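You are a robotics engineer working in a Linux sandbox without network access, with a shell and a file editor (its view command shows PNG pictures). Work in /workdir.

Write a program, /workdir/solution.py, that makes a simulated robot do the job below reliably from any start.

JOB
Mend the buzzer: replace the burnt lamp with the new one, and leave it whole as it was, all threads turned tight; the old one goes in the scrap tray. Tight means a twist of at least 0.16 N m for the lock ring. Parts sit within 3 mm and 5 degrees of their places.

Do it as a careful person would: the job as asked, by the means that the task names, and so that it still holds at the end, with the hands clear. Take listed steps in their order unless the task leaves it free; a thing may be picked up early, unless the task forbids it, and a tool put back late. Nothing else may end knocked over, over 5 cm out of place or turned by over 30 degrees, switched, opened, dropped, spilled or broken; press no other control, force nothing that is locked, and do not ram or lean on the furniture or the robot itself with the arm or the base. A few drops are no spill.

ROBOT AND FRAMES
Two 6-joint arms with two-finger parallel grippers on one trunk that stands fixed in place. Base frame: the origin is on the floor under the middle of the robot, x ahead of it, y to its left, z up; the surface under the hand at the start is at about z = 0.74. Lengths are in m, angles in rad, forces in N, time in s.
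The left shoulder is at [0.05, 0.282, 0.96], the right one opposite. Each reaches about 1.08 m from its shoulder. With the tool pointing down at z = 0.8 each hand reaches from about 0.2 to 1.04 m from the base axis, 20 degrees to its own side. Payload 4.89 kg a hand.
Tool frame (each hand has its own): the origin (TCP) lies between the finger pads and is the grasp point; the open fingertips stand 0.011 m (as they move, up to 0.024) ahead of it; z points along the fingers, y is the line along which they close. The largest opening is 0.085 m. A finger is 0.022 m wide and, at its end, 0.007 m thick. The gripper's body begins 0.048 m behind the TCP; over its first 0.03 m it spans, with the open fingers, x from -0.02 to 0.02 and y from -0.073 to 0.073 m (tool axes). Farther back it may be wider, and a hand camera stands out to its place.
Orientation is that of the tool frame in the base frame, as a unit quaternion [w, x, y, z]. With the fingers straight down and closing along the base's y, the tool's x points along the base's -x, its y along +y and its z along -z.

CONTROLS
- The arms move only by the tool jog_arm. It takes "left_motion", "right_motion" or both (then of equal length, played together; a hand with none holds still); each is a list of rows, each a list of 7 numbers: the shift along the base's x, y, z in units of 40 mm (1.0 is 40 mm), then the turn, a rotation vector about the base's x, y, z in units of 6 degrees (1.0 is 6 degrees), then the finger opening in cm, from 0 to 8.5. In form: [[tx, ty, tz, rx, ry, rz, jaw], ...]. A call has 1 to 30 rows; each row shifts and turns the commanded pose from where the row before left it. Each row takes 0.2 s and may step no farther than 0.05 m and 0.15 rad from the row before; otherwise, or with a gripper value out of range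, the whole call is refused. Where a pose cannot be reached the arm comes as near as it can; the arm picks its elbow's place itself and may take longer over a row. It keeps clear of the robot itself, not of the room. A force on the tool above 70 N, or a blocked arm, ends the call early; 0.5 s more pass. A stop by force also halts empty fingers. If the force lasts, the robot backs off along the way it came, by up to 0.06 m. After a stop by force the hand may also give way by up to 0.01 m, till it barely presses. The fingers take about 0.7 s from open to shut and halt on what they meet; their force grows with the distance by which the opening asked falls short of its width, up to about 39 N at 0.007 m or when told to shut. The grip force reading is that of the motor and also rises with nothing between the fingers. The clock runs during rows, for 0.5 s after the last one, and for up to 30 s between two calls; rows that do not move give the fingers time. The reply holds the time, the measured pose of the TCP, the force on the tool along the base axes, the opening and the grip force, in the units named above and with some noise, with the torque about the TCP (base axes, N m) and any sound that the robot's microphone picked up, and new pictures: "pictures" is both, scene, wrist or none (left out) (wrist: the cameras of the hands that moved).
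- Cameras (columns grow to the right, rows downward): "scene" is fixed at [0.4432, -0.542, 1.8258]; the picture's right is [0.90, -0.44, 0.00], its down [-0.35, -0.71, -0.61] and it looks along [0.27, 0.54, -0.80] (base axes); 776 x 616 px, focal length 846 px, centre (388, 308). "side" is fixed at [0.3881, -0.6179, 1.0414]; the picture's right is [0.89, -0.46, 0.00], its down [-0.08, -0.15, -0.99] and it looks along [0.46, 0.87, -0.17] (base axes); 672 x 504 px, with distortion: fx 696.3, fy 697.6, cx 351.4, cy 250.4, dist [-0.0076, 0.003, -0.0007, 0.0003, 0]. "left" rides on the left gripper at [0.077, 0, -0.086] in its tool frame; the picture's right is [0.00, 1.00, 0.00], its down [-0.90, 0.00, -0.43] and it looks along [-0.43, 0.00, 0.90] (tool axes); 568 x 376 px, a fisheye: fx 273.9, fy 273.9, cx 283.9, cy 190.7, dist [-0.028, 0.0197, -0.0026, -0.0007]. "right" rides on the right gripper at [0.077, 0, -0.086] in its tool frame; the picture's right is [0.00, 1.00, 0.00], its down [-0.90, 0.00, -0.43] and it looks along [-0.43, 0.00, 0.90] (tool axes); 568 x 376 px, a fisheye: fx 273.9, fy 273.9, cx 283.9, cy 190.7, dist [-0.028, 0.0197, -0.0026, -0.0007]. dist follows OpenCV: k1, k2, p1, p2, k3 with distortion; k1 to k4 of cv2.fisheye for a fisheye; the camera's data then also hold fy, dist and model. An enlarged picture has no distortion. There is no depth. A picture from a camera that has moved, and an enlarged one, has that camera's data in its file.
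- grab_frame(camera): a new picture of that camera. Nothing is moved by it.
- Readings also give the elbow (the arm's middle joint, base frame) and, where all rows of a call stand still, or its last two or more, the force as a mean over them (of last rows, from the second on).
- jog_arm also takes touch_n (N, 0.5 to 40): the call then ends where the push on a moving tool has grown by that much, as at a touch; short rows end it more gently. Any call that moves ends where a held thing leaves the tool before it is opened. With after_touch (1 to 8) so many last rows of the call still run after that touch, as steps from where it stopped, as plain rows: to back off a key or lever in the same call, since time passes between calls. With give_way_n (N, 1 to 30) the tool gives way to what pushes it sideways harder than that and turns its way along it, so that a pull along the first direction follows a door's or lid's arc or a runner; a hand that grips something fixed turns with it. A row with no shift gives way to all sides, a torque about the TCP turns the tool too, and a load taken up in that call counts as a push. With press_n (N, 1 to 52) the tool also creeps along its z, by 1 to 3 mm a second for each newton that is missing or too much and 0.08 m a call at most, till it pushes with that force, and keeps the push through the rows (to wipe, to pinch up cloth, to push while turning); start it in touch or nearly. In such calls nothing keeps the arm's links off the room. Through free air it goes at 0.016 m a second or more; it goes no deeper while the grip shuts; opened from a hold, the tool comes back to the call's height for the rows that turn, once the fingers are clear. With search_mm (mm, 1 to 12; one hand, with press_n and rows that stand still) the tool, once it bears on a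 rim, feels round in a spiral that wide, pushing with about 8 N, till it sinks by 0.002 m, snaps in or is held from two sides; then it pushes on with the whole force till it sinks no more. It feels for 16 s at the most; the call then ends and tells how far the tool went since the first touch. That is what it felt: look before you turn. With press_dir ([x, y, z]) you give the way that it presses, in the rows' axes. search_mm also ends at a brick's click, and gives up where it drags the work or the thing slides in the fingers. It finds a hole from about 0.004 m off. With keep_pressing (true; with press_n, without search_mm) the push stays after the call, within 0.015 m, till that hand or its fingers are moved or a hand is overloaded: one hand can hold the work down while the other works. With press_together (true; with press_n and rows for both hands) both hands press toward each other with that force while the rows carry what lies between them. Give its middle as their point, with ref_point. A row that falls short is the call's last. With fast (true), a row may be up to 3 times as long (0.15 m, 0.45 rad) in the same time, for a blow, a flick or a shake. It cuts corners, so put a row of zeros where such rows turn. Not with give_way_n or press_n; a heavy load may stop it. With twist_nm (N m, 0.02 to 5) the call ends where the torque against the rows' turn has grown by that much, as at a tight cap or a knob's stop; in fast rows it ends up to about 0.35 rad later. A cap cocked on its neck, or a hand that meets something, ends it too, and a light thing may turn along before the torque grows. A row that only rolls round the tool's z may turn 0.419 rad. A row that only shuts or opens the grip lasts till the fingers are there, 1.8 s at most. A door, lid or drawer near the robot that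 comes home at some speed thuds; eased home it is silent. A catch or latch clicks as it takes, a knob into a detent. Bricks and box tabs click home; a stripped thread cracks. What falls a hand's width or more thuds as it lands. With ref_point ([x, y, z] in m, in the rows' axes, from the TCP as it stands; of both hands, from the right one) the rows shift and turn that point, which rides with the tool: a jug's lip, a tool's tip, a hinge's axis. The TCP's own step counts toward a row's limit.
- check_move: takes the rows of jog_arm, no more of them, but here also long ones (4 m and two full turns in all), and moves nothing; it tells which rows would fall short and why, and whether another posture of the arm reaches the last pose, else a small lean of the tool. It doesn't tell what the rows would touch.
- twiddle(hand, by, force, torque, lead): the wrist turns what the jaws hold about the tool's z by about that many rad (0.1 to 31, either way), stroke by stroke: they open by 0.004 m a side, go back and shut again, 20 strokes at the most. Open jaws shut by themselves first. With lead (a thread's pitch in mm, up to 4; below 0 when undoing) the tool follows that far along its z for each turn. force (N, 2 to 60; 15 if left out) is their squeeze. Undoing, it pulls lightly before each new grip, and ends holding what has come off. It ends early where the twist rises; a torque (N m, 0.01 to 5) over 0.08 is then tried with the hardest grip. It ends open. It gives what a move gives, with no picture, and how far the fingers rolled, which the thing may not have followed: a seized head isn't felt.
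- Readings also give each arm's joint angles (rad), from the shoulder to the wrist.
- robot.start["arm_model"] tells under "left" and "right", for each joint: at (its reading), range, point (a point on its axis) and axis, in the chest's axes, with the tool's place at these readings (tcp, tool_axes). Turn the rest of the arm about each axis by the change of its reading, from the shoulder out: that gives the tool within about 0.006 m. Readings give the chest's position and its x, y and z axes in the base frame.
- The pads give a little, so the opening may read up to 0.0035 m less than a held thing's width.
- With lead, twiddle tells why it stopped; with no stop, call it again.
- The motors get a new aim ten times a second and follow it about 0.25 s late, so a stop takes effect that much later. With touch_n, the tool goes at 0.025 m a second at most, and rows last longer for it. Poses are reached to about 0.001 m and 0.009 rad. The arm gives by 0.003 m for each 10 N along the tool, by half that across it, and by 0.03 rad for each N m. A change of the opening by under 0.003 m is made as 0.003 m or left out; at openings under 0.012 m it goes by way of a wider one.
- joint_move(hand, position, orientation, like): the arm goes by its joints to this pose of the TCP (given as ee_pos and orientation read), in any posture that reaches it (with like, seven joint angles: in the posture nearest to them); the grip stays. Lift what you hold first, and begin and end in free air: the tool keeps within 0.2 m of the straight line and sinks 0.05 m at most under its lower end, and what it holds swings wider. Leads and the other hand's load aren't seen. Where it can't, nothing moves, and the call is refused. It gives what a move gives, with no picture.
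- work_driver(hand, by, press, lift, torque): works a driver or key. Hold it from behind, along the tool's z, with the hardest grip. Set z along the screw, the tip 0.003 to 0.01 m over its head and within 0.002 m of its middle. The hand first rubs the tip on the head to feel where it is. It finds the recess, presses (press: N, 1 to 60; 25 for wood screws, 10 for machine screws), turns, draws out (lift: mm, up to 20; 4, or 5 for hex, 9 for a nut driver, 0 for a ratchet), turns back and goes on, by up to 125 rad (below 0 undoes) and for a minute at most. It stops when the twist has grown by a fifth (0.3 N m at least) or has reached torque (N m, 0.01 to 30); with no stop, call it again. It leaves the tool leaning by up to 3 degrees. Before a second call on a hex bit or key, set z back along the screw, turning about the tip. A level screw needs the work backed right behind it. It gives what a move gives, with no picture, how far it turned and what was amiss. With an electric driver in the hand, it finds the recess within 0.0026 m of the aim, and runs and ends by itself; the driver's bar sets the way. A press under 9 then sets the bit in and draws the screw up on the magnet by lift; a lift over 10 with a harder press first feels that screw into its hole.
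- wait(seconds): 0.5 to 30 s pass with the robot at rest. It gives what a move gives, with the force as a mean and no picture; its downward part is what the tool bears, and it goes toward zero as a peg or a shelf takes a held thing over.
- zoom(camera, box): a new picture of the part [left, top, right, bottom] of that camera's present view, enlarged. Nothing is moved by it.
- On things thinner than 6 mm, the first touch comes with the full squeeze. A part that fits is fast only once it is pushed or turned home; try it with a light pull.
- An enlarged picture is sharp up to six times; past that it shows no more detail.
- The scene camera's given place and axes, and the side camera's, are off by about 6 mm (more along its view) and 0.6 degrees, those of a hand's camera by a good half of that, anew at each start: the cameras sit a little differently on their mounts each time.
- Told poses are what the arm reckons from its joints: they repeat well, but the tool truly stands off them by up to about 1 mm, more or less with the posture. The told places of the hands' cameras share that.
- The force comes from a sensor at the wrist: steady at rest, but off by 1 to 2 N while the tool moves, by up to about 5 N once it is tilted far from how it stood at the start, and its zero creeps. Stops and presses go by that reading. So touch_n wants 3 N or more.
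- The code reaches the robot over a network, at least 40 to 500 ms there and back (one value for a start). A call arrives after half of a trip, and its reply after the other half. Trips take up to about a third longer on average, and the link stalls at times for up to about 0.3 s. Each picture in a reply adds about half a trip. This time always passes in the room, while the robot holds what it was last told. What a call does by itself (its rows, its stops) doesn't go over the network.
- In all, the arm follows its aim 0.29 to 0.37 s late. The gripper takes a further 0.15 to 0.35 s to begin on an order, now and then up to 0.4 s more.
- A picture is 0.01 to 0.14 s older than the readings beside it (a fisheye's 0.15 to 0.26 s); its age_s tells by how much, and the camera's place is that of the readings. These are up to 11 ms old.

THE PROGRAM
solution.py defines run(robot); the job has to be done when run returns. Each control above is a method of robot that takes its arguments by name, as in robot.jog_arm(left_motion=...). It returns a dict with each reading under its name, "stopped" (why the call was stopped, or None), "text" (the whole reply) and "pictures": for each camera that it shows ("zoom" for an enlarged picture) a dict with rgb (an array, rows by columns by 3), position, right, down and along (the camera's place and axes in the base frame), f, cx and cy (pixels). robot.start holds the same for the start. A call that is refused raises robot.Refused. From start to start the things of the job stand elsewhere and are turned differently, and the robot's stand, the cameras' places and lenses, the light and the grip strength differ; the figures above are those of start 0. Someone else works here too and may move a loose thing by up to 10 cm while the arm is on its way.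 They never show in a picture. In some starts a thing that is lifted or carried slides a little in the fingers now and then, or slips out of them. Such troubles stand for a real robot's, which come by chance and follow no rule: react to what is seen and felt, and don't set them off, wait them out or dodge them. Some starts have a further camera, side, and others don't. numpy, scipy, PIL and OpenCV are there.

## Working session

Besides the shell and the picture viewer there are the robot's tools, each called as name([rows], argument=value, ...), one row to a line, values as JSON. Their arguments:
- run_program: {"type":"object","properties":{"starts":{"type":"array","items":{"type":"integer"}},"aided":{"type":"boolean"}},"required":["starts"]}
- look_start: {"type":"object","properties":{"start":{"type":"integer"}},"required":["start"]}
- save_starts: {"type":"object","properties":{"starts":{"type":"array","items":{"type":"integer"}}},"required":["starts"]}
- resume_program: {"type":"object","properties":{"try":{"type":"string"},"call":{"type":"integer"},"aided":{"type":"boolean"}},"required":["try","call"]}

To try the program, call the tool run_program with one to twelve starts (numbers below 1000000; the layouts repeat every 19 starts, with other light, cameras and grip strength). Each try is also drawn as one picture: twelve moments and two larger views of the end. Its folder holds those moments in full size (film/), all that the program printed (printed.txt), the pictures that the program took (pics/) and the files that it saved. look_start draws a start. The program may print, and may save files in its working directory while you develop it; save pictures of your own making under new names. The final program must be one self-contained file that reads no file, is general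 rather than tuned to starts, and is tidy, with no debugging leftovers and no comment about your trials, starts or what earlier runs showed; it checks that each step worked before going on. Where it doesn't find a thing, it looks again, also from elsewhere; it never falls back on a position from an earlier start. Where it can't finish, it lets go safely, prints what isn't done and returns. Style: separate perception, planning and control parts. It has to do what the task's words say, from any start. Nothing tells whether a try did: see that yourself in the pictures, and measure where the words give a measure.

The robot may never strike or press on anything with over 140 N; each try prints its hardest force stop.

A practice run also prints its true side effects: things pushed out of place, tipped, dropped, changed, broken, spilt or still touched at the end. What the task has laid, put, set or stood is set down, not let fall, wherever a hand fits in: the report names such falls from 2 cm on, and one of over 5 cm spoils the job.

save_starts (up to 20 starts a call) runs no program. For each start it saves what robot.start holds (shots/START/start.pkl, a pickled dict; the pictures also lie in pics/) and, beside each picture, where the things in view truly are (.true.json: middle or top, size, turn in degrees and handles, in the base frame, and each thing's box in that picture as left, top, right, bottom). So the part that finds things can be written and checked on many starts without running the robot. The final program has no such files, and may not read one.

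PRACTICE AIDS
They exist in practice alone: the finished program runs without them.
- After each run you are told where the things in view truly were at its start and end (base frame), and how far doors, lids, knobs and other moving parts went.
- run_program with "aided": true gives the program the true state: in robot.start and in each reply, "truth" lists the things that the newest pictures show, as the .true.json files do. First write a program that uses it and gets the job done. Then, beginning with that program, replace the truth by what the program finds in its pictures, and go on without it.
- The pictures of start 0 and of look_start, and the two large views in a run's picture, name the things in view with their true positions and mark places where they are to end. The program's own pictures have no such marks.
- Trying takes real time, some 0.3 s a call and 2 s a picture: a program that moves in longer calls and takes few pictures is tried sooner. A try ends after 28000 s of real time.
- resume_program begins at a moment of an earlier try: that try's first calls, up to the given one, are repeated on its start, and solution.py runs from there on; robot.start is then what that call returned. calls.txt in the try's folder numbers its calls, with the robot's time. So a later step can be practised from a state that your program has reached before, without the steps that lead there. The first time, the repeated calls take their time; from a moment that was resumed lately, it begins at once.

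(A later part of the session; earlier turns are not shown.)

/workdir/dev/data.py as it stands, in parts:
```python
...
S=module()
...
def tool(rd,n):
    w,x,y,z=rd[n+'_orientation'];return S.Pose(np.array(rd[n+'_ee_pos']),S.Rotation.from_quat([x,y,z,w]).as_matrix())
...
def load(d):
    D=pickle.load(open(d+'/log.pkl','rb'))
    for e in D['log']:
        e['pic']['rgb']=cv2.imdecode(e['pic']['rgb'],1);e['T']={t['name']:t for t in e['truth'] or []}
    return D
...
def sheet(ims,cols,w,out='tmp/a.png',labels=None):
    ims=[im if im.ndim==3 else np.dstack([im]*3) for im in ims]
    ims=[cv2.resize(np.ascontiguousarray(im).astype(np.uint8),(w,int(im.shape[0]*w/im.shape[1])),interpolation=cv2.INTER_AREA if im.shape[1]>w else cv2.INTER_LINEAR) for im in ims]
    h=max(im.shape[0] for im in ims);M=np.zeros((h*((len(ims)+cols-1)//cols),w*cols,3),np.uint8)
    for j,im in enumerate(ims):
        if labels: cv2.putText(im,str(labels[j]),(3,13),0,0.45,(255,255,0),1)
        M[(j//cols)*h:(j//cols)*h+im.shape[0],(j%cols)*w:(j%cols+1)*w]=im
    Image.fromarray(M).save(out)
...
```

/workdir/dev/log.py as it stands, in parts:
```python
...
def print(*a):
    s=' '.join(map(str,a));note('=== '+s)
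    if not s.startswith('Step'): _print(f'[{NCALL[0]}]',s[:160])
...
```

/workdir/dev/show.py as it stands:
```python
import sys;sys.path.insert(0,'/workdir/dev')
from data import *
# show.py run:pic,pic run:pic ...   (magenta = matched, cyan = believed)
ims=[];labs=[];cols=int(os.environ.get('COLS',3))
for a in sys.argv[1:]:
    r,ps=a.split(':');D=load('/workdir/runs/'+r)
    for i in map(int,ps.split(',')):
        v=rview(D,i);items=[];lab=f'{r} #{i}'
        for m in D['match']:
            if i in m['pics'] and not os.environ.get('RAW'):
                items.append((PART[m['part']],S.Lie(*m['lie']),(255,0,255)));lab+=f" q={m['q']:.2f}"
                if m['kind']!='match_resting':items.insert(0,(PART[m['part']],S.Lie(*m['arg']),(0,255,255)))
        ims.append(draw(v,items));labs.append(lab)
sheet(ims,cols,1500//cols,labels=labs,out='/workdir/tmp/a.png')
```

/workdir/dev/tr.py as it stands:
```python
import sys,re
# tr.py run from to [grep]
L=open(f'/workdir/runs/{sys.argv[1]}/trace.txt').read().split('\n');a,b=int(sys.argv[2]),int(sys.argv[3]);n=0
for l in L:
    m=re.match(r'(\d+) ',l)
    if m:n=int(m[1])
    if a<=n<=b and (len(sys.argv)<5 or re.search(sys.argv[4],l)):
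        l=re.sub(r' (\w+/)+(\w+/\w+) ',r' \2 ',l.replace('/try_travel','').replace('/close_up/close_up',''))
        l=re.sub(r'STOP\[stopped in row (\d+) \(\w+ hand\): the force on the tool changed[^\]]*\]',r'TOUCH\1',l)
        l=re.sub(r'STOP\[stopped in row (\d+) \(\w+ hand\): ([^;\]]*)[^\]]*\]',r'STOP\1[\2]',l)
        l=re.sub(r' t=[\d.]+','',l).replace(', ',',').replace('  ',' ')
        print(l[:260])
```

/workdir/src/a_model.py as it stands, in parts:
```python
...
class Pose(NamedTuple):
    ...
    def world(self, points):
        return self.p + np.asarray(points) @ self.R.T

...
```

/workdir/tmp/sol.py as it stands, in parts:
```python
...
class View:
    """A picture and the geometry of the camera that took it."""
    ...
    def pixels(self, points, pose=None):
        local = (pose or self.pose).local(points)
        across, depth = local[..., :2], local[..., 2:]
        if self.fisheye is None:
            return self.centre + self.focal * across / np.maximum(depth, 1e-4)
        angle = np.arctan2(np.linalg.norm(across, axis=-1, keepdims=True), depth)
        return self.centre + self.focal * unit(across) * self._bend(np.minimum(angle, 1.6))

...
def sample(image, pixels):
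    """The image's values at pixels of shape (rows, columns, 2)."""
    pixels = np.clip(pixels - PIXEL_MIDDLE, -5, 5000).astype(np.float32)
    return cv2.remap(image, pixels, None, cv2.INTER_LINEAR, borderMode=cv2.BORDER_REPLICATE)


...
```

```bash
cd /workdir && python3 dev/tr.py 023_start6 0 40 'fit_base|===|strays' | cut -c1-250; python3 dev/tr.py 023_start6 355 385 | cut -c1-230; python3 dev/tr.py 023_start1 295 335 'fit_base|===|pic#|move|match' | cut -c1-230
```

```text
=== Setback: the buzzer is not to be seen
355 ring_height/feel R p=[0.7837,-0.0504,0.8179] yaw=0 lean=0 F=[-1.0,0.4,1.0] Tz=0.04 w=0.0491 g=0.1 TOUCH9
356 ring_height/withdraw R p=[0.7838,-0.0506,0.8679] yaw=0 lean=0 F=[-0.9,0.8,0.1] Tz=0.0 w=0.0491 g=0.0
357 back_out/withdraw L p=[0.7842,0.0989,0.9002] yaw=-90 lean=45 F=[0.9,-1.3,0.8] Tz=-0.11 w=0.0801 g=0.1
359 travel/move L p=[0.5506,0.3589,1.0206] yaw=-0 lean=0 F=[-0.1,0.5,-0.3] Tz=-0.02 w=0.0801 g=0.0
360 stand_over_neck/set_jaw R p=[0.7839,-0.0507,0.8679] yaw=0 lean=0 F=[-1.0,0.6,0.5] Tz=0.02 w=0.074 g=0.1
362 travel/move R p=[0.7837,-0.0504,0.8689] yaw=0 lean=0 F=[-0.7,0.9,0.2] Tz=0.0 w=0.074 g=0.0
363 stand_over_neck/check_base pic#49
  fit_base [4] [ 0.7835 -0.0507 0.7784] yaw=-0.4 misfit=4.98 err=[-1.5 -0.7]
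364 stand_over_neck/move R p=[0.7838,-0.0505,0.8689] yaw=0 lean=0 F=[-0.9,0.5,0.2] Tz=0.0 w=0.074 g=0.1
366 travel/move L p=[0.7848,0.0648,0.8596] yaw=-90 lean=45 F=[0.9,-0.4,1.4] Tz=-0.09 w=0.0801 g=0.0
367 brace/feel L p=[0.7835,0.0153,0.803] yaw=-90 lean=45 F=[1.2,-0.6,0.7] Tz=-0.12 w=0.0801 g=0.0
368 brace/feel L p=[0.7836,0.0153,0.7957] yaw=-91 lean=45 F=[1.0,-0.7,1.8] Tz=-0.09 w=0.0801 g=0.1 TOUCH9
369 brace/press_down L p=[0.784,0.0159,0.796] yaw=-91 lean=45 F=[-1.3,1.4,19.0] Tz=-0.15 w=0.0784 g=6.3
370 reach_for_ring/feel R p=[0.7831,-0.0506,0.8062] yaw=0 lean=0 F=[-0.8,0.6,1.0] Tz=0.04 w=0.074 g=0.1
371 grip_ring/move R p=[0.7837,-0.0506,0.8073] yaw=0 lean=0 F=[-0.9,0.9,0.7] Tz=0.03 w=0.074 g=0.0
372 grip/set_jaw R p=[0.7841,-0.0507,0.807] yaw=0 lean=0 F=[1.2,1.1,0.1] Tz=0.03 w=0.0597 g=31.4
373 take_off_ring/screw R p=[0.7842,-0.0504,0.8077] yaw=135 lean=0 F=[0.5,0.2,3.4] Tz=-0.01 w=0.0597 g=31.8 >> lock ring[0.785,-0.05,0.79]y-131.0t0
374 take_off_ring/feel R p=[0.7842,-0.0504,0.8077] yaw=135 lean=0 F=[1.9,0.4,0.4] Tz=0.07 w=0.0597 g=31.4 TOUCH4
375 grip_ring/set_jaw R p=[0.7838,-0.0504,0.8081] yaw=135 lean=0 F=[-0.7,0.4,0.1] Tz=0.02 w=0.0745 g=0.0
376 grip_ring/move R p=[0.7836,-0.0506,0.8059] yaw=0 lean=0 F=[-1.0,0.7,0.2] Tz=0.02 w=0.0745 g=0.0
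377 grip/set_jaw R p=[0.7842,-0.0505,0.8062] yaw=0 lean=0 F=[0.2,0.4,2.9] Tz=0.04 w=0.0585 g=31.5
378 take_off_ring/screw R p=[0.7841,-0.0507,0.8071] yaw=135 lean=0 F=[1.9,0.9,0.6] Tz=0.03 w=0.058 g=30.9 >> lock ring[0.785,-0.05,0.791]y2.0t0
379 take_off_ring/feel R p=[0.784,-0.0506,0.8071] yaw=135 lean=0 F=[0.7,0.3,1.0] Tz=0.06 w=0.058 g=30.7 TOUCH4
380 grip_ring/set_jaw R p=[0.7837,-0.0506,0.8075] yaw=135 lean=0 F=[-0.5,0.3,0.4] Tz=0.02 w=0.074 g=0.1
381 grip_ring/move R p=[0.7835,-0.0508,0.8065] yaw=-0 lean=0 F=[-0.7,0.5,0.6] Tz=0.02 w=0.074 g=0.0
382 grip/set_jaw R p=[0.7841,-0.0508,0.8073] yaw=0 lean=0 F=[1.1,1.4,1.8] Tz=0.02 w=0.0597 g=31.7
383 take_off_ring/screw R p=[0.7843,-0.0508,0.8079] yaw=135 lean=0 F=[1.8,0.4,0.6] Tz=0.05 w=0.0597 g=31.4 >> lock ring[0.785,-0.05,0.792]y137.0t0
384 take_off_ring/feel R p=[0.7843,-0.0508,0.8079] yaw=135 lean=0 F=[1.8,0.5,0.5] Tz=0.03 w=0.0597 g=31.7 TOUCH4
385 grip_ring/set_jaw R p=[0.7839,-0.0508,0.8083] yaw=135 lean=0 F=[-0.6,0.5,0.4] Tz=0.01 w=0.0745 g=0.0
296 travel/move R p=[0.7342,-0.0493,0.8706] yaw=0 lean=1 F=[-1.6,-0.5,0.2] Tz=-0.02 w=0.0576 g=35.4 >> lock ring[0.735,-0.05,0.856]y135.0t1
297 set_on_neck/check_base pic#49 >> lock ring[0.735,-0.05,0.855]y135.0t1
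  fit_base [2] [ 0.7345 -0.0488 0.779 ] yaw=-0.0 misfit=0.11 err=[-0.5 1.2]
298 set_on_neck/check_held pic#50 >> lock ring[0.735,-0.05,0.856]y135.0t1
  match_held lock ring pics[50] q=0.65 at [ 0.7352 -0.049  0.8556] tilt=1 head=93 vs believed [ 0.1 0.4 -0.7] 0.4deg err=[ 0.2 1. -0.4] truetilt=1 (0.4s)
299 set_on_neck/move R p=[0.7336,-0.0485,0.8706] yaw=0 lean=0 F=[-0.7,-0.4,0.0] Tz=-0.03 w=0.0576 g=35.1 >> lock ring[0.735,-0.049,0.855]y135.0t0
=== Step: turn the lock ring tight
306 travel/move R p=[0.7344,-0.0487,0.8691] yaw=0 lean=0 F=[-1.0,-0.8,0.6] Tz=-0.01 w=0.074 g=0.0
307 stand_over_neck/check_base pic#51
  fit_base [4] [ 0.7347 -0.0488 0.779 ] yaw=-0.3 misfit=10.72 err=[-0.3 0.2]
=== Setback: the buzzer is not where it was
310 travel/move R p=[0.6102,-0.1605,1.0507] yaw=0 lean=0 F=[-0.6,-0.4,0.2] Tz=-0.02 w=0.0848 g=0.0
313 travel/move L p=[0.6099,0.1603,1.0506] yaw=0 lean=0 F=[0.1,0.1,0.4] Tz=-0.01 w=0.0853 g=0.1
314 survey/picture pic#52
315 survey/picture pic#53
317 travel/move L p=[0.8296,0.1597,1.0518] yaw=0 lean=0 F=[0.4,-0.1,0.3] Tz=0.0 w=0.0853 g=0.1
319 travel/move R p=[0.8298,-0.1603,1.0511] yaw=0 lean=1 F=[-1.1,-0.4,0.0] Tz=-0.03 w=0.0848 g=0.0
320 survey/picture pic#54
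321 survey/picture pic#55
323 travel/move L p=[0.5501,0.3599,1.0201] yaw=0 lean=0 F=[0.4,0.2,0.5] Tz=-0.01 w=0.0853 g=0.1
325 look_round/move R p=[0.7449,-0.0468,0.9033] yaw=0 lean=0 F=[-0.7,-0.2,0.3] Tz=-0.02 w=0.0848 g=0.1
326 find_base/look_round pic#56
  fit_base [4] [ 0.7342 -0.0486 0.779 ] yaw=-0.2 misfit=0.19 err=[-0.8 0.4]
=== Step: turn the lock ring tight
329 travel/move R p=[0.7344,-0.049,0.869] yaw=0 lean=0 F=[-0.6,-0.3,0.3] Tz=-0.02 w=0.074 g=0.0
330 stand_over_neck/check_base pic#57
  fit_base [4] [ 0.7346 -0.0486 0.779 ] yaw=-0.3 misfit=10.10 err=[-0.4 0.4]
=== Setback: the buzzer is not where it was
333 travel/move R p=[0.58,-0.2,1.0513] yaw=0 lean=0 F=[-0.8,0.1,0.1] Tz=-0.02 w=0.0848 g=0.1
335 travel/move L p=[0.5799,0.2004,1.0515] yaw=-0 lean=0 F=[-0.1,0.3,-0.3] Tz=0.0 w=0.0853 g=0.0
```

```bash
cd /workdir && python3 dev/tr.py 023_start6 13 60 'fit_base|===|strays' | cut -c1-200;  python3 dev/tr.py 023_start6 296 356 'fit_base|===|takes_torque|ring_height|match' | cut -c1-200 | tail -22; cat dev/data.py | head -60; COLS=3 python3 dev/show.py 023_start2:30,36,38 023_start1:51 023_start6:49,0
```

```text
  fit_base [4,4,4,4,3,4] [ 0.7855 -0.0498 0.7794] yaw=-0.1 misfit=3.49 err=[0.5 0.2]
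333 takes_torque/screw R p=[0.7843,-0.0501,0.8066] yaw=88 lean=0 F=[1.5,0.0,0.3] Tz=0.03 w=0.0585 g=31.3
334 takes_torque/screw R p=[0.7843,-0.0501,0.8066] yaw=86 lean=0 F=[3.0,1.1,0.8] Tz=0.0 w=0.0585 g=31.6
335 takes_torque/screw R p=[0.7843,-0.0499,0.8067] yaw=85 lean=0 F=[0.2,1.1,2.2] Tz=-0.02 w=0.058 g=30.7
336 takes_torque/screw R p=[0.7843,-0.0497,0.8067] yaw=84 lean=0 F=[2.8,0.6,1.0] Tz=0.0 w=0.058 g=30.0
337 takes_torque/screw R p=[0.7843,-0.0497,0.8066] yaw=83 lean=0 F=[3.4,0.9,0.2] Tz=0.05 w=0.0576 g=29.4
338 takes_torque/screw R p=[0.7844,-0.0497,0.8066] yaw=82 lean=0 F=[1.8,0.4,0.5] Tz=0.02 w=0.0576 g=29.1 >> lock ring[0.785,-0.05,0.789]y97.0t0
339 takes_torque/screw R p=[0.7843,-0.0497,0.8066] yaw=81 lean=0 F=[-0.4,0.0,0.3] Tz=0.15 w=0.0576 g=29.7
340 takes_torque/screw R p=[0.7844,-0.0496,0.8067] yaw=80 lean=0 F=[-0.4,0.4,0.0] Tz=0.34 w=0.0576 g=30.1
341 takes_torque/screw R p=[0.7843,-0.0496,0.8067] yaw=79 lean=0 F=[0.9,3.4,0.1] Tz=0.53 w=0.0576 g=29.5
342 takes_torque/twist R p=[0.7843,-0.0497,0.8067] yaw=79 lean=0 F=[1.6,2.9,0.3] Tz=0.21 w=0.0576 g=29.9
343 takes_torque/twist R p=[0.7843,-0.0497,0.8068] yaw=79 lean=0 F=[3.0,2.7,0.5] Tz=0.28 w=0.0576 g=29.5
344 takes_torque/twist R p=[0.7842,-0.0498,0.8068] yaw=79 lean=0 F=[2.8,3.2,0.7] Tz=0.16 w=0.0576 g=29.1
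345 takes_torque/twist R p=[0.7842,-0.0498,0.8068] yaw=79 lean=0 F=[0.8,3.3,0.5] Tz=0.1 w=0.0576 g=29.9
346 takes_torque/screw R p=[0.7842,-0.0498,0.8067] yaw=78 lean=0 F=[-0.7,0.6,2.7] Tz=0.51 w=0.0576 g=29.7
347 takes_torque/twist R p=[0.7842,-0.0498,0.8065] yaw=78 lean=0 F=[0.7,0.0,2.7] Tz=0.56 w=0.0576 g=29.6
348 takes_torque/twist R p=[0.7842,-0.0498,0.8064] yaw=78 lean=0 F=[-0.6,0.2,2.5] Tz=0.41 w=0.0576 g=29.4
349 takes_torque/twist R p=[0.7842,-0.0498,0.8063] yaw=78 lean=0 F=[-0.7,0.3,1.9] Tz=0.39 w=0.0576 g=29.8
350 takes_torque/twist R p=[0.7842,-0.0498,0.8063] yaw=77 lean=0 F=[-0.1,0.8,1.2] Tz=0.33 w=0.0576 g=29.7
353 ring_height/move R p=[0.7842,-0.0511,0.8317] yaw=0 lean=0 F=[-1.1,0.3,0.1] Tz=0.01 w=0.074 g=0.1
354 ring_height/set_jaw R p=[0.7842,-0.0511,0.8317] yaw=0 lean=0 F=[-1.0,0.4,0.4] Tz=0.0 w=0.0491 g=0.1
355 ring_height/feel R p=[0.7837,-0.0504,0.8179] yaw=0 lean=0 F=[-1.0,0.4,1.0] Tz=0.04 w=0.0491 g=0.1 TOUCH9
356 ring_height/withdraw R p=[0.7838,-0.0506,0.8679] yaw=0 lean=0 F=[-0.9,0.8,0.1] Tz=0.0 w=0.0491 g=0.0
import sys,pickle,glob,os,types
import numpy as np,cv2
from PIL import Image
def module():
    fs=sorted(glob.glob('/workdir/src/*.py'))
    m=types.ModuleType('sol');sys.modules['sol']=m
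    src=''.join(open(f).read() for f in fs);open('/workdir/tmp/sol.py','w').write(src)
    exec(compile(src,'/workdir/tmp/sol.py','exec'),m.__dict__);return m
S=module()
np.set_printoptions(precision=4,suppress=True,linewidth=170)
def tool(rd,n):
    w,x,y,z=rd[n+'_orientation'];return S.Pose(np.array(rd[n+'_ee_pos']),S.Rotation.from_quat([x,y,z,w]).as_matrix())
def screens(rd):
    B=[]
    for n in('left','right'): B+=S.finger_boxes(tool(rd,n),rd[n+'_gripper_width'])+S.body_boxes(tool(rd,n))
    return B
def load(d):
    D=pickle.load(open(d+'/log.pkl','rb'))
    for e in D['log']:
        e['pic']['rgb']=cv2.imdecode(e['pic']['rgb'],1);e['T']={t['name']:t for t in e['truth'] or []}
    return D
def view(e,corr=None):
    return S.View(e['pic'],corr or S.ORIGIN,screens(e['readings']))
def sheet(ims,cols,w,out='tmp/a.png',labels=None):
    ims=[im if im.ndim==3 else np.dstack([im]*3) for im in ims]
    ims=[cv2.resize(np.ascontiguousarray(im).astype(np.uint8),(w,int(im.shape[0]*w/im.shape[1])),interpolation=cv2.INTER_AREA if im.shape[1]>w else cv2.INTER_LINEAR) for im in ims]
    h=max(im.shape[0] for im in ims);M=np.zeros((h*((len(ims)+cols-1)//cols),w*cols,3),np.uint8)
    for j,im in enumerate(ims):
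        if labels: cv2.putText(im,str(labels[j]),(3,13),0,0.45,(255,255,0),1)
        M[(j//cols)*h:(j//cols)*h+im.shape[0],(j%cols)*w:(j%cols+1)*w]=im
    Image.fromarray(M).save(out)
def calib(D,cam):
    es=[e for e in D['log'] if e['tag']=='calib' and e['cam']==cam]
    b=[e['T']['buzzer base']['centre'] for e in es if 'buzzer base' in e['T']][0]
    g=S.Pose(np.array([b[0],b[1],0.778]),np.eye(3))
    vs=[view(e) for e in es]
    for v in vs:v.screens.append(S.DOME.box(S.Lie(g.p+[0,0,0.033],S.UP)))
    return S.fit_base([(v,S.find_screws(v,g,0.03)) for v in vs],g,S.ORIGIN,True)
def overlay(v,part,lie,pad=None,col=(255,0,255),sp=None):
    im=v.rgb.copy();P,_=S.contour(part,lie,v.pose.p,sp or part.radius/12);P=P[v.shows(P)];px=v.pixels(P)
    k=1
    if pad and len(px):
        c=v.pixels(lie.middle);h=int(pad*v.focal[0]/S.length(lie.middle-v.pose.p));k=600/(2*h)
        M=np.array([[k,0,300-k*c[0]],[0,k,300-k*c[1]]]);im=cv2.warpAffine(im,M,(600,600),flags=cv2.INTER_CUBIC);px=(px-S.PIXEL_MIDDLE)*k+M[:,2]
    for u in px: cv2.circle(im,tuple(int(round(x*16)) for x in u),20,col,-1,cv2.LINE_AA,4)
    return im
PART={p.name:p for p in S.PARTS}
def rview(D,i):
    e=D['log'][i];B=[getattr(S,k)(S.Pose(*p),h) for k,p,h in e['screens']]
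    return S.View(e['pic'],S.Pose(*e['corr']),B)
def draw(v,items,centre=None,pad=None,size=600):
    im=v.rgb.copy();M=np.array([[1.,0,0],[0,1,0]]);k=1
    if pad:
        c=v.pixels(centre);h=pad*v.focal[0]/S.length(centre-v.pose.p);k=size/(2*h)
        M=np.array([[k,0,size/2-k*c[0]],[0,k,size/2-k*c[1]]]);im=cv2.warpAffine(im,M,(size,size),flags=cv2.INTER_CUBIC)
    for part,lie,col in items:
        P,_=S.contour(part,lie,v.pose.p,part.radius/12);px=v.pixels(P[v.shows(P)])
        for u in (px-S.PIXEL_MIDDLE)*k+M[:,2]: cv2.circle(im,tuple(int(round(x*16)) for x in u),20,col,-1,cv2.LINE_AA,4)
    return im
```

View /workdir/tmp/a.png

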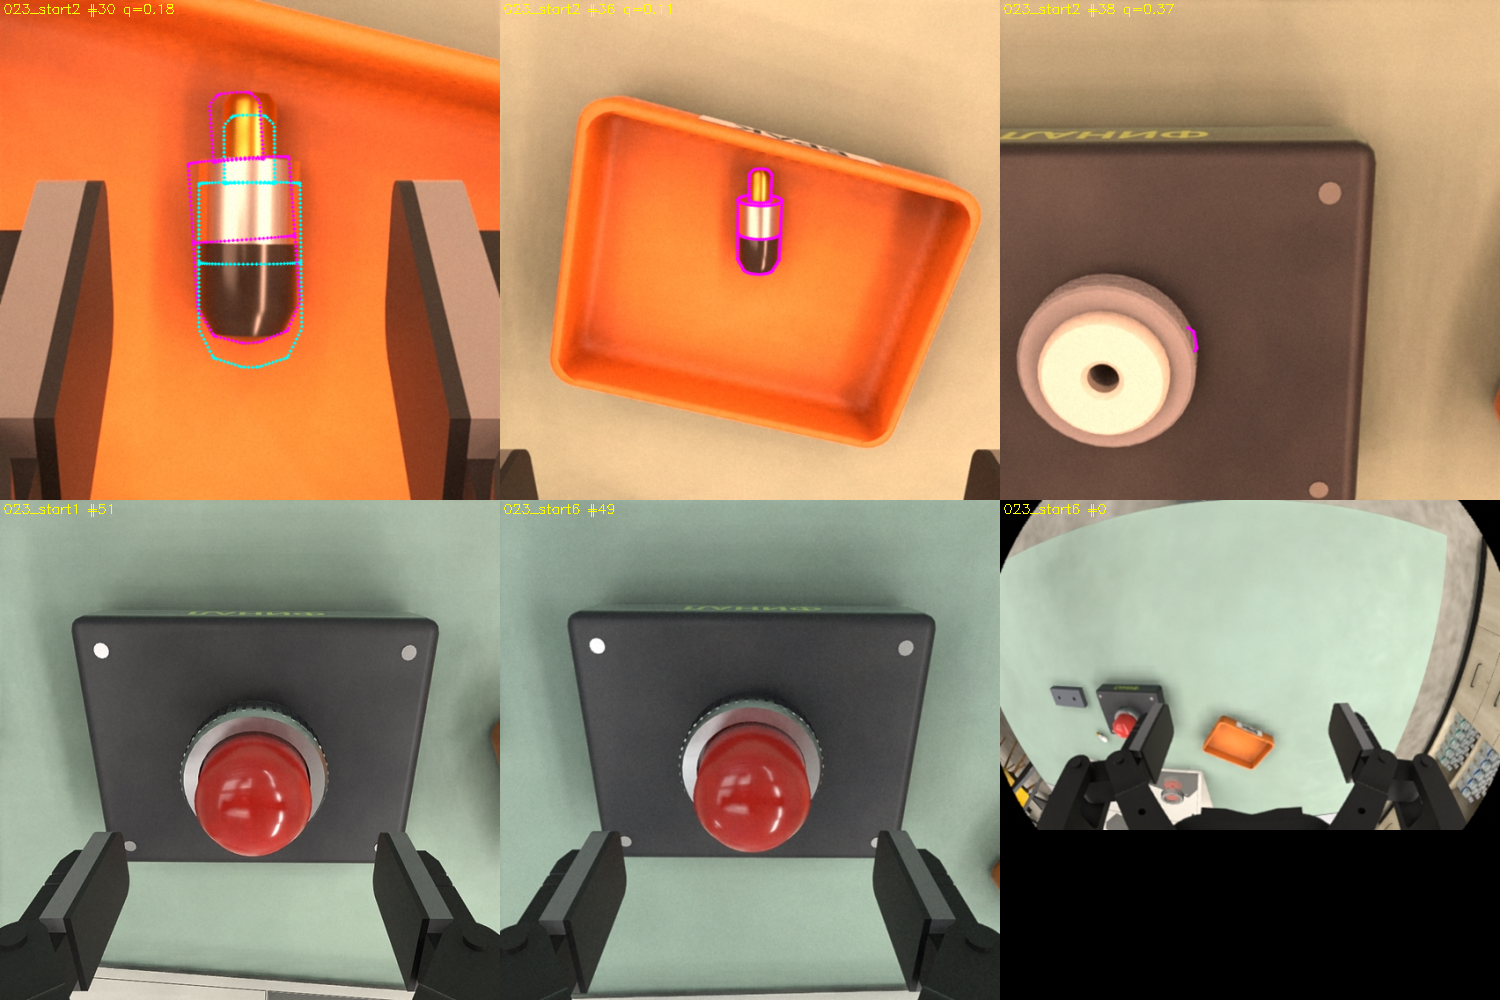

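```bash
cd /workdir && cat > dev/t_wb.py <<'EOF'
import sys;sys.path.insert(0,'/workdir/dev')
from data import *
ims=[];labs=[]
for d in sorted(glob.glob('/workdir/runs/023*')+glob.glob('/workdir/runs/017*')):
    D=load(d);out=d.split('/')[-1].ljust(13)
    for cam in('left','right'):
        p=D['start']['pictures'][cam];v=S.View(p);T=tool(D['start'],cam)
        # finger links: bottom of the picture
        pts=T.world([(0.011,s*y,z) for s in(1,-1) for y in(0.0445,0.046,0.0475) for z in np.arange(-0.02,0.006,0.002)])
        f=np.median(S.sample(v.rgb,v.pixels(pts)[None])[0],axis=0)
        es=[e for e in D['log'] if 'calib' in e['tag'] and e['cam']==cam and e['kind']=='zoom' and 'buzzer base' in e['T']]
        cs=[]
        for e in es:
            c=e['T']['buzzer base']['centre'];P=np.array([(c[0]+x,c[1]+y,0.778) for x in(-.04,-.02,0,.02,.04) for y in(-.05,.05)])
            vv=S.View(e['pic']);cs.append(np.median(S.sample(vv.rgb,vv.pixels(P)[None])[0],axis=0))
        b=np.median(cs,axis=0)
        r=lambda c:f"{c[1]:4.0f} r{np.log(c[0]/c[1]):+.2f} b{np.log(c[2]/c[1]):+.2f}"
        out+=f" | fing {r(f)} base {r(b)}"
        if cam=='left':
            im=v.rgb.copy()
            for u in v.pixels(pts):cv2.circle(im,tuple(int(x) for x in u),0,(255,0,255),-1)
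            ims.append(im);labs.append(d[-10:])
    print(out)
sheet(ims,6,300,labels=labs,out='/workdir/tmp/a.png')
EOF
python3 dev/t_wb.py
```

```text
numpy/_core/fromnumeric.py:3860: RuntimeWarning: Mean of empty slice.
  return _methods._mean(a, axis=axis, dtype=dtype,
numpy/_core/_methods.py:144: RuntimeWarning: invalid value encountered in scalar divide
  ret = ret.dtype.type(ret / rcount)
Traceback (most recent call last):
  File "/workdir/dev/t_wb.py", line 18, in <module>
    out+=f" | fing {r(f)} base {r(b)}"
                                ~^^^
  File "/workdir/dev/t_wb.py", line 17, in <lambda>
    r=lambda c:f"{c[1]:4.0f} r{np.log(c[0]/c[1]):+.2f} b{np.log(c[2]/c[1]):+.2f}"
                  ~^^^
IndexError: invalid index to scalar variable.
```

View /workdir/tmp/a.png

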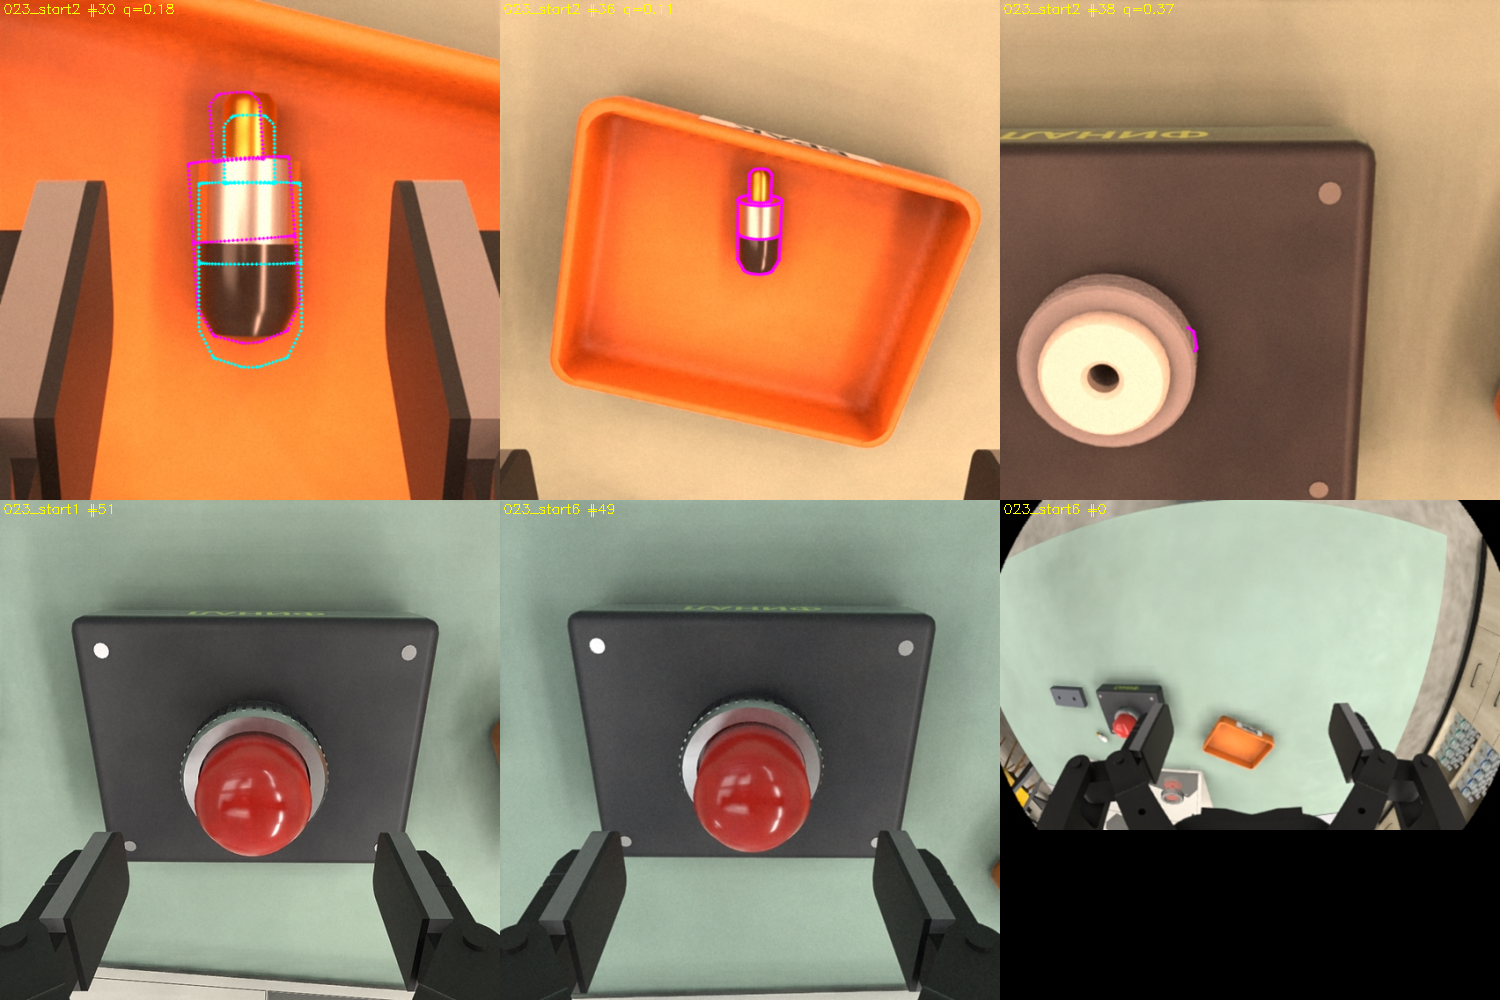

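```bash
cd /workdir && python3 - <<'EOF'
s=open('dev/t_wb.py').read()
s=s.replace(" and 'buzzer base' in e['T']]","]").replace("c=e['T']['buzzer base']['centre'];","c=[x['T']['red dome']['centre'] for x in D['log'] if 'red dome' in x['T']][0];")
open('dev/t_wb.py','w').write(s)
EOF
python3 dev/t_wb.py
```

```text
numpy/_core/fromnumeric.py:3860: RuntimeWarning: Mean of empty slice.
  return _methods._mean(a, axis=axis, dtype=dtype,
numpy/_core/_methods.py:144: RuntimeWarning: invalid value encountered in scalar divide
  ret = ret.dtype.type(ret / rcount)
Traceback (most recent call last):
  File "/workdir/dev/t_wb.py", line 18, in <module>
    out+=f" | fing {r(f)} base {r(b)}"
                                ~^^^
  File "/workdir/dev/t_wb.py", line 17, in <lambda>
    r=lambda c:f"{c[1]:4.0f} r{np.log(c[0]/c[1]):+.2f} b{np.log(c[2]/c[1]):+.2f}"
                  ~^^^
IndexError: invalid index to scalar variable.
```

View /workdir/tmp/a.png

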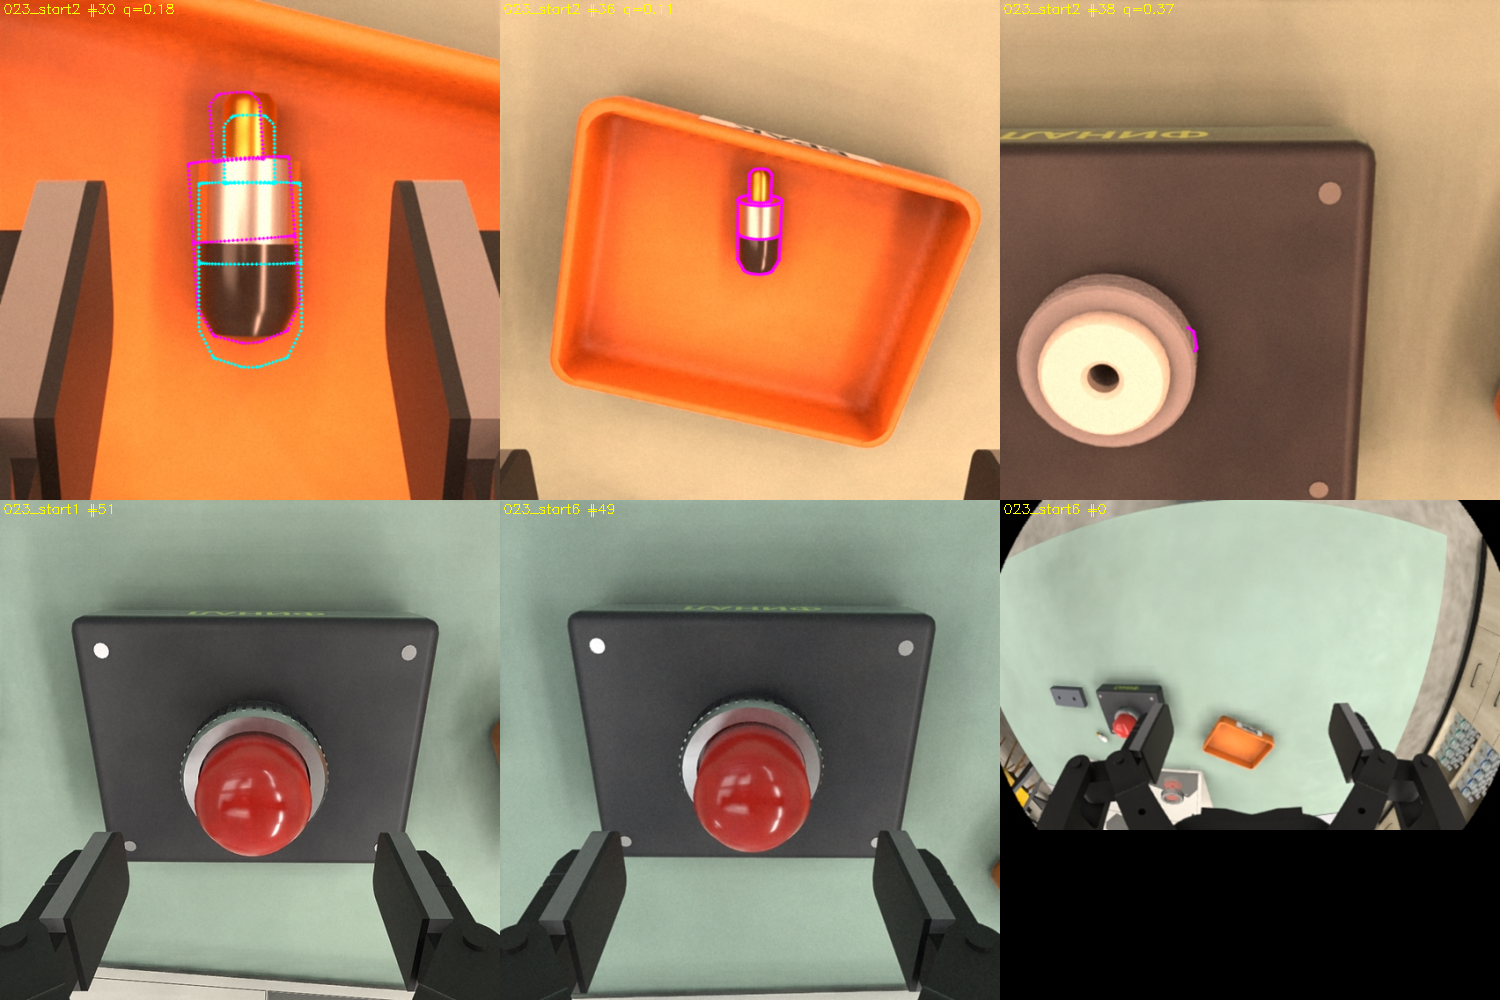

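```bash
cd /workdir && sed -i "s/ and e\['kind'\]=='zoom'//" dev/t_wb.py && python3 dev/t_wb.py
```

```text
017_start101  | fing   63 r+0.05 b-0.09 base   69 r+0.08 b-0.04 | fing   86 r+0.00 b-0.02 base   70 r+0.01 b+0.00
017_start102  | fing   57 r+0.01 b-0.07 base   78 r+0.03 b-0.01 | fing   38 r+0.03 b-0.08 base   66 r+0.05 b-0.02
017_start103  | fing   93 r-0.04 b+0.00 base   65 r-0.02 b+0.03 | fing   88 r+0.03 b-0.03 base   74 r+0.02 b+0.00
017_start104  | fing   72 r-0.03 b+0.00 base   63 r-0.03 b-0.01 | fing   88 r-0.01 b+0.01 base   68 r-0.00 b+0.01
017_start105  | fing   98 r-0.03 b-0.04 base   77 r+0.00 b-0.01 | fing   66 r-0.02 b-0.05 base   66 r+0.00 b-0.03
017_start106  | fing   97 r+0.01 b-0.02 base   65 r+0.03 b-0.00 | fing   67 r-0.01 b-0.07 base   66 r+0.00 b-0.01
017_start107  | fing   69 r-0.05 b-0.05 base   68 r-0.02 b+0.01 | fing   86 r+0.01 b-0.03 base   68 r+0.00 b-0.02
017_start108  | fing   40 r+0.01 b-0.05 base   65 r+0.00 b+0.03 | fing   80 r-0.01 b-0.03 base   67 r+0.00 b+0.01
017_start109  | fing   90 r-0.01 b-0.06 base   68 r+0.06 b-0.01 | fing   86 r-0.06 b-0.05 base   64 r-0.01 b-0.02
017_start110  | fing   98 r+0.00 b-0.01 base   78 r+0.01 b+0.00 | fing   97 r-0.02 b-0.02 base   73 r-0.02 b+0.03
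017_start111  | fing   91 r+0.03 b-0.06 base   72 r+0.03 b-0.05 | fing   93 r+0.00 b-0.06 base   72 r+0.00 b-0.04
017_start112  | fing   84 r+0.01 b-0.01 base   76 r+0.01 b+0.01 | fing   92 r-0.02 b-0.01 base   76 r-0.03 b+0.03
023_start1    | fing   90 r-0.07 b-0.01 base   72 r-0.01 b+0.05 | fing   41 r+0.01 b-0.08 base   65 r+0.04 b-0.00
023_start10   | fing  104 r+0.00 b-0.05 base   73 r+0.03 b-0.01 | fing   44 r-0.02 b-0.05 base   65 r+0.02 b+0.00
023_start11   | fing   86 r-0.02 b-0.06 base   70 r+0.05 b-0.02 | fing   40 r+0.02 b-0.09 base   60 r+0.05 b+0.00
023_start13   | fing   85 r-0.01 b+0.00 base   74 r-0.01 b+0.00 | fing   93 r+0.02 b-0.06 base   68 r+0.01 b-0.01
023_start14   | fing   65 r+0.01 b-0.10 base   76 r+0.05 b-0.03 | fing  100 r-0.06 b-0.03 base   77 r-0.02 b+0.00
023_start18   | fing   86 r-0.04 b-0.01 base   65 r+0.00 b+0.01 | fing  106 r+0.01 b-0.02 base   67 r+0.08 b+0.00
023_start2    | fing  101 r+0.32 b-0.22 base   81 r+0.34 b-0.19 | fing   78 r-0.01 b-0.05 base   77 r+0.01 b-0.03
023_start3    | fing   52 r-0.01 b-0.17 base   89 r+0.05 b-0.04 | fing   93 r-0.02 b-0.02 base   68 r+0.03 b-0.00
023_start5    | fing   78 r-0.03 b-0.01 base   60 r-0.01 b+0.02 | fing   88 r-0.02 b-0.02 base   64 r+0.03 b-0.00
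023_start6    | fing   93 r+0.02 b-0.01 base   80 r+0.02 b+0.00 | fing   96 r-0.01 b-0.01 base   76 r+0.01 b+0.02
023_start7    | fing   81 r-0.10 b-0.15 base   68 r+0.04 b+0.00 | fing   78 r+0.02 b-0.07 base   63 r+0.02 b-0.04
023_start8    | fing   46 r-0.01 b-0.06 base   78 r+0.02 b+0.00 | fing   35 r+0.03 b-0.11 base   62 r+0.06 b-0.03
```

save_starts(starts=[1000,1001,1002,1003,1004,1005,1006,1007,1008,1009,1010,1011,1012,1013,1014,1015,1016,1017,1018,1019])

```text
shots/1000: start.pkl, pics/000_scene.true.json, pics/000_right.true.json, pics/000_left.true.json, pics/000_side.true.json
shots/1001: start.pkl, pics/000_scene.true.json, pics/000_right.true.json, pics/000_left.true.json, pics/000_side.true.json
shots/1002: start.pkl, pics/000_scene.true.json, pics/000_right.true.json, pics/000_left.true.json, pics/000_side.true.json
shots/1003: start.pkl, pics/000_scene.true.json, pics/000_right.true.json, pics/000_left.true.json, pics/000_side.true.json
shots/1004: start.pkl, pics/000_scene.true.json, pics/000_right.true.json, pics/000_left.true.json, pics/000_side.true.json
shots/1005: start.pkl, pics/000_scene.true.json, pics/000_right.true.json, pics/000_left.true.json, pics/000_side.true.json
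shots/1006: start.pkl, pics/000_scene.true.json, pics/000_right.true.json, pics/000_left.true.json, pics/000_side.true.json
shots/1007: start.pkl, pics/000_scene.true.json, pics/000_right.true.json, pics/000_left.true.json, pics/000_side.true.json
shots/1008: start.pkl, pics/000_scene.true.json, pics/000_right.true.json, pics/000_left.true.json, pics/000_side.true.json
shots/1009: start.pkl, pics/000_scene.true.json, pics/000_right.true.json, pics/000_left.true.json, pics/000_side.true.json
shots/1010: start.pkl, pics/000_scene.true.json, pics/000_right.true.json, pics/000_left.true.json, pics/000_side.true.json
shots/1011: start.pkl, pics/000_scene.true.json, pics/000_right.true.json, pics/000_left.true.json, pics/000_side.true.json
shots/1012: start.pkl, pics/000_scene.true.json, pics/000_right.true.json, pics/000_left.true.json, pics/000_side.true.json
shots/1013: start.pkl, pics/000_scene.true.json, pics/000_right.true.json, pics/000_left.true.json, pics/000_side.true.json
shots/1014: start.pkl, pics/000_scene.true.json, pics/000_right.true.json, pics/000_left.true.json, pics/000_side.true.json
shots/1015: start.pkl, pics/000_scene.true.json, pics/000_right.true.json, pics/000_left.true.json, pics/000_side.true.json
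shots/1016: start.pkl, pics/000_scene.true.json, pics/000_right.true.json, pics/000_left.true.json, pics/000_side.true.json
shots/1017: start.pkl, pics/000_scene.true.json, pics/000_right.true.json, pics/000_left.true.json, pics/000_side.true.json
shots/1018: start.pkl, pics/000_scene.true.json, pics/000_right.true.json, pics/000_left.true.json, pics/000_side.true.json
shots/1019: start.pkl, pics/000_scene.true.json, pics/000_right.true.json, pics/000_left.true.json, pics/000_side.true.json
```

save_starts(starts=[1020,1021,1022,1023,1024,1025,1026,1027,1028,1029,1030,1031,1032,1033,1034,1035,1036,1037,1038,1039])

```text
shots/1020: start.pkl, pics/000_scene.true.json, pics/000_right.true.json, pics/000_left.true.json, pics/000_side.true.json
shots/1021: start.pkl, pics/000_scene.true.json, pics/000_right.true.json, pics/000_left.true.json, pics/000_side.true.json
shots/1022: start.pkl, pics/000_scene.true.json, pics/000_right.true.json, pics/000_left.true.json, pics/000_side.true.json
shots/1023: start.pkl, pics/000_scene.true.json, pics/000_right.true.json, pics/000_left.true.json, pics/000_side.true.json
shots/1024: start.pkl, pics/000_scene.true.json, pics/000_right.true.json, pics/000_left.true.json, pics/000_side.true.json
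shots/1025: start.pkl, pics/000_scene.true.json, pics/000_right.true.json, pics/000_left.true.json, pics/000_side.true.json
shots/1026: start.pkl, pics/000_scene.true.json, pics/000_right.true.json, pics/000_left.true.json, pics/000_side.true.json
shots/1027: start.pkl, pics/000_scene.true.json, pics/000_right.true.json, pics/000_left.true.json, pics/000_side.true.json
shots/1028: start.pkl, pics/000_scene.true.json, pics/000_right.true.json, pics/000_left.true.json, pics/000_side.true.json
shots/1029: start.pkl, pics/000_scene.true.json, pics/000_right.true.json, pics/000_left.true.json, pics/000_side.true.json
shots/1030: start.pkl, pics/000_scene.true.json, pics/000_right.true.json, pics/000_left.true.json, pics/000_side.true.json
shots/1031: start.pkl, pics/000_scene.true.json, pics/000_right.true.json, pics/000_left.true.json, pics/000_side.true.json
shots/1032: start.pkl, pics/000_scene.true.json, pics/000_right.true.json, pics/000_left.true.json, pics/000_side.true.json
shots/1033: start.pkl, pics/000_scene.true.json, pics/000_right.true.json, pics/000_left.true.json, pics/000_side.true.json
shots/1034: start.pkl, pics/000_scene.true.json, pics/000_right.true.json, pics/000_left.true.json, pics/000_side.true.json
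shots/1035: start.pkl, pics/000_scene.true.json, pics/000_right.true.json, pics/000_left.true.json, pics/000_side.true.json
shots/1036: start.pkl, pics/000_scene.true.json, pics/000_right.true.json, pics/000_left.true.json, pics/000_side.true.json
shots/1037: start.pkl, pics/000_scene.true.json, pics/000_right.true.json, pics/000_left.true.json, pics/000_side.true.json
shots/1038: start.pkl, pics/000_scene.true.json, pics/000_right.true.json, pics/000_left.true.json, pics/000_side.true.json
shots/1039: start.pkl, pics/000_scene.true.json, pics/000_right.true.json, pics/000_left.true.json, pics/000_side.true.json
```

save_starts(starts=[1040,1041,1042,1043,1044,1045,1046,1047,1048,1049,1050,1051,1052,1053,1054,1055,1056,1057,1058,1059])

```text
shots/1040: start.pkl, pics/000_scene.true.json, pics/000_right.true.json, pics/000_left.true.json, pics/000_side.true.json
shots/1041: start.pkl, pics/000_scene.true.json, pics/000_right.true.json, pics/000_left.true.json, pics/000_side.true.json
shots/1042: start.pkl, pics/000_scene.true.json, pics/000_right.true.json, pics/000_left.true.json, pics/000_side.true.json
shots/1043: start.pkl, pics/000_scene.true.json, pics/000_right.true.json, pics/000_left.true.json, pics/000_side.true.json
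shots/1044: start.pkl, pics/000_scene.true.json, pics/000_right.true.json, pics/000_left.true.json, pics/000_side.true.json
shots/1045: start.pkl, pics/000_scene.true.json, pics/000_right.true.json, pics/000_left.true.json, pics/000_side.true.json
shots/1046: start.pkl, pics/000_scene.true.json, pics/000_right.true.json, pics/000_left.true.json, pics/000_side.true.json
shots/1047: start.pkl, pics/000_scene.true.json, pics/000_right.true.json, pics/000_left.true.json, pics/000_side.true.json
shots/1048: start.pkl, pics/000_scene.true.json, pics/000_right.true.json, pics/000_left.true.json, pics/000_side.true.json
shots/1049: start.pkl, pics/000_scene.true.json, pics/000_right.true.json, pics/000_left.true.json, pics/000_side.true.json
shots/1050: start.pkl, pics/000_scene.true.json, pics/000_right.true.json, pics/000_left.true.json, pics/000_side.true.json
shots/1051: start.pkl, pics/000_scene.true.json, pics/000_right.true.json, pics/000_left.true.json, pics/000_side.true.json
shots/1052: start.pkl, pics/000_scene.true.json, pics/000_right.true.json, pics/000_left.true.json, pics/000_side.true.json
shots/1053: start.pkl, pics/000_scene.true.json, pics/000_right.true.json, pics/000_left.true.json, pics/000_side.true.json
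shots/1054: start.pkl, pics/000_scene.true.json, pics/000_right.true.json, pics/000_left.true.json, pics/000_side.true.json
shots/1055: start.pkl, pics/000_scene.true.json, pics/000_right.true.json, pics/000_left.true.json, pics/000_side.true.json
shots/1056: start.pkl, pics/000_scene.true.json, pics/000_right.true.json, pics/000_left.true.json, pics/000_side.true.json
shots/1057: start.pkl, pics/000_scene.true.json, pics/000_right.true.json, pics/000_left.true.json, pics/000_side.true.json
shots/1058: start.pkl, pics/000_scene.true.json, pics/000_right.true.json, pics/000_left.true.json, pics/000_side.true.json
shots/1059: start.pkl, pics/000_scene.true.json, pics/000_right.true.json, pics/000_left.true.json, pics/000_side.true.json
```

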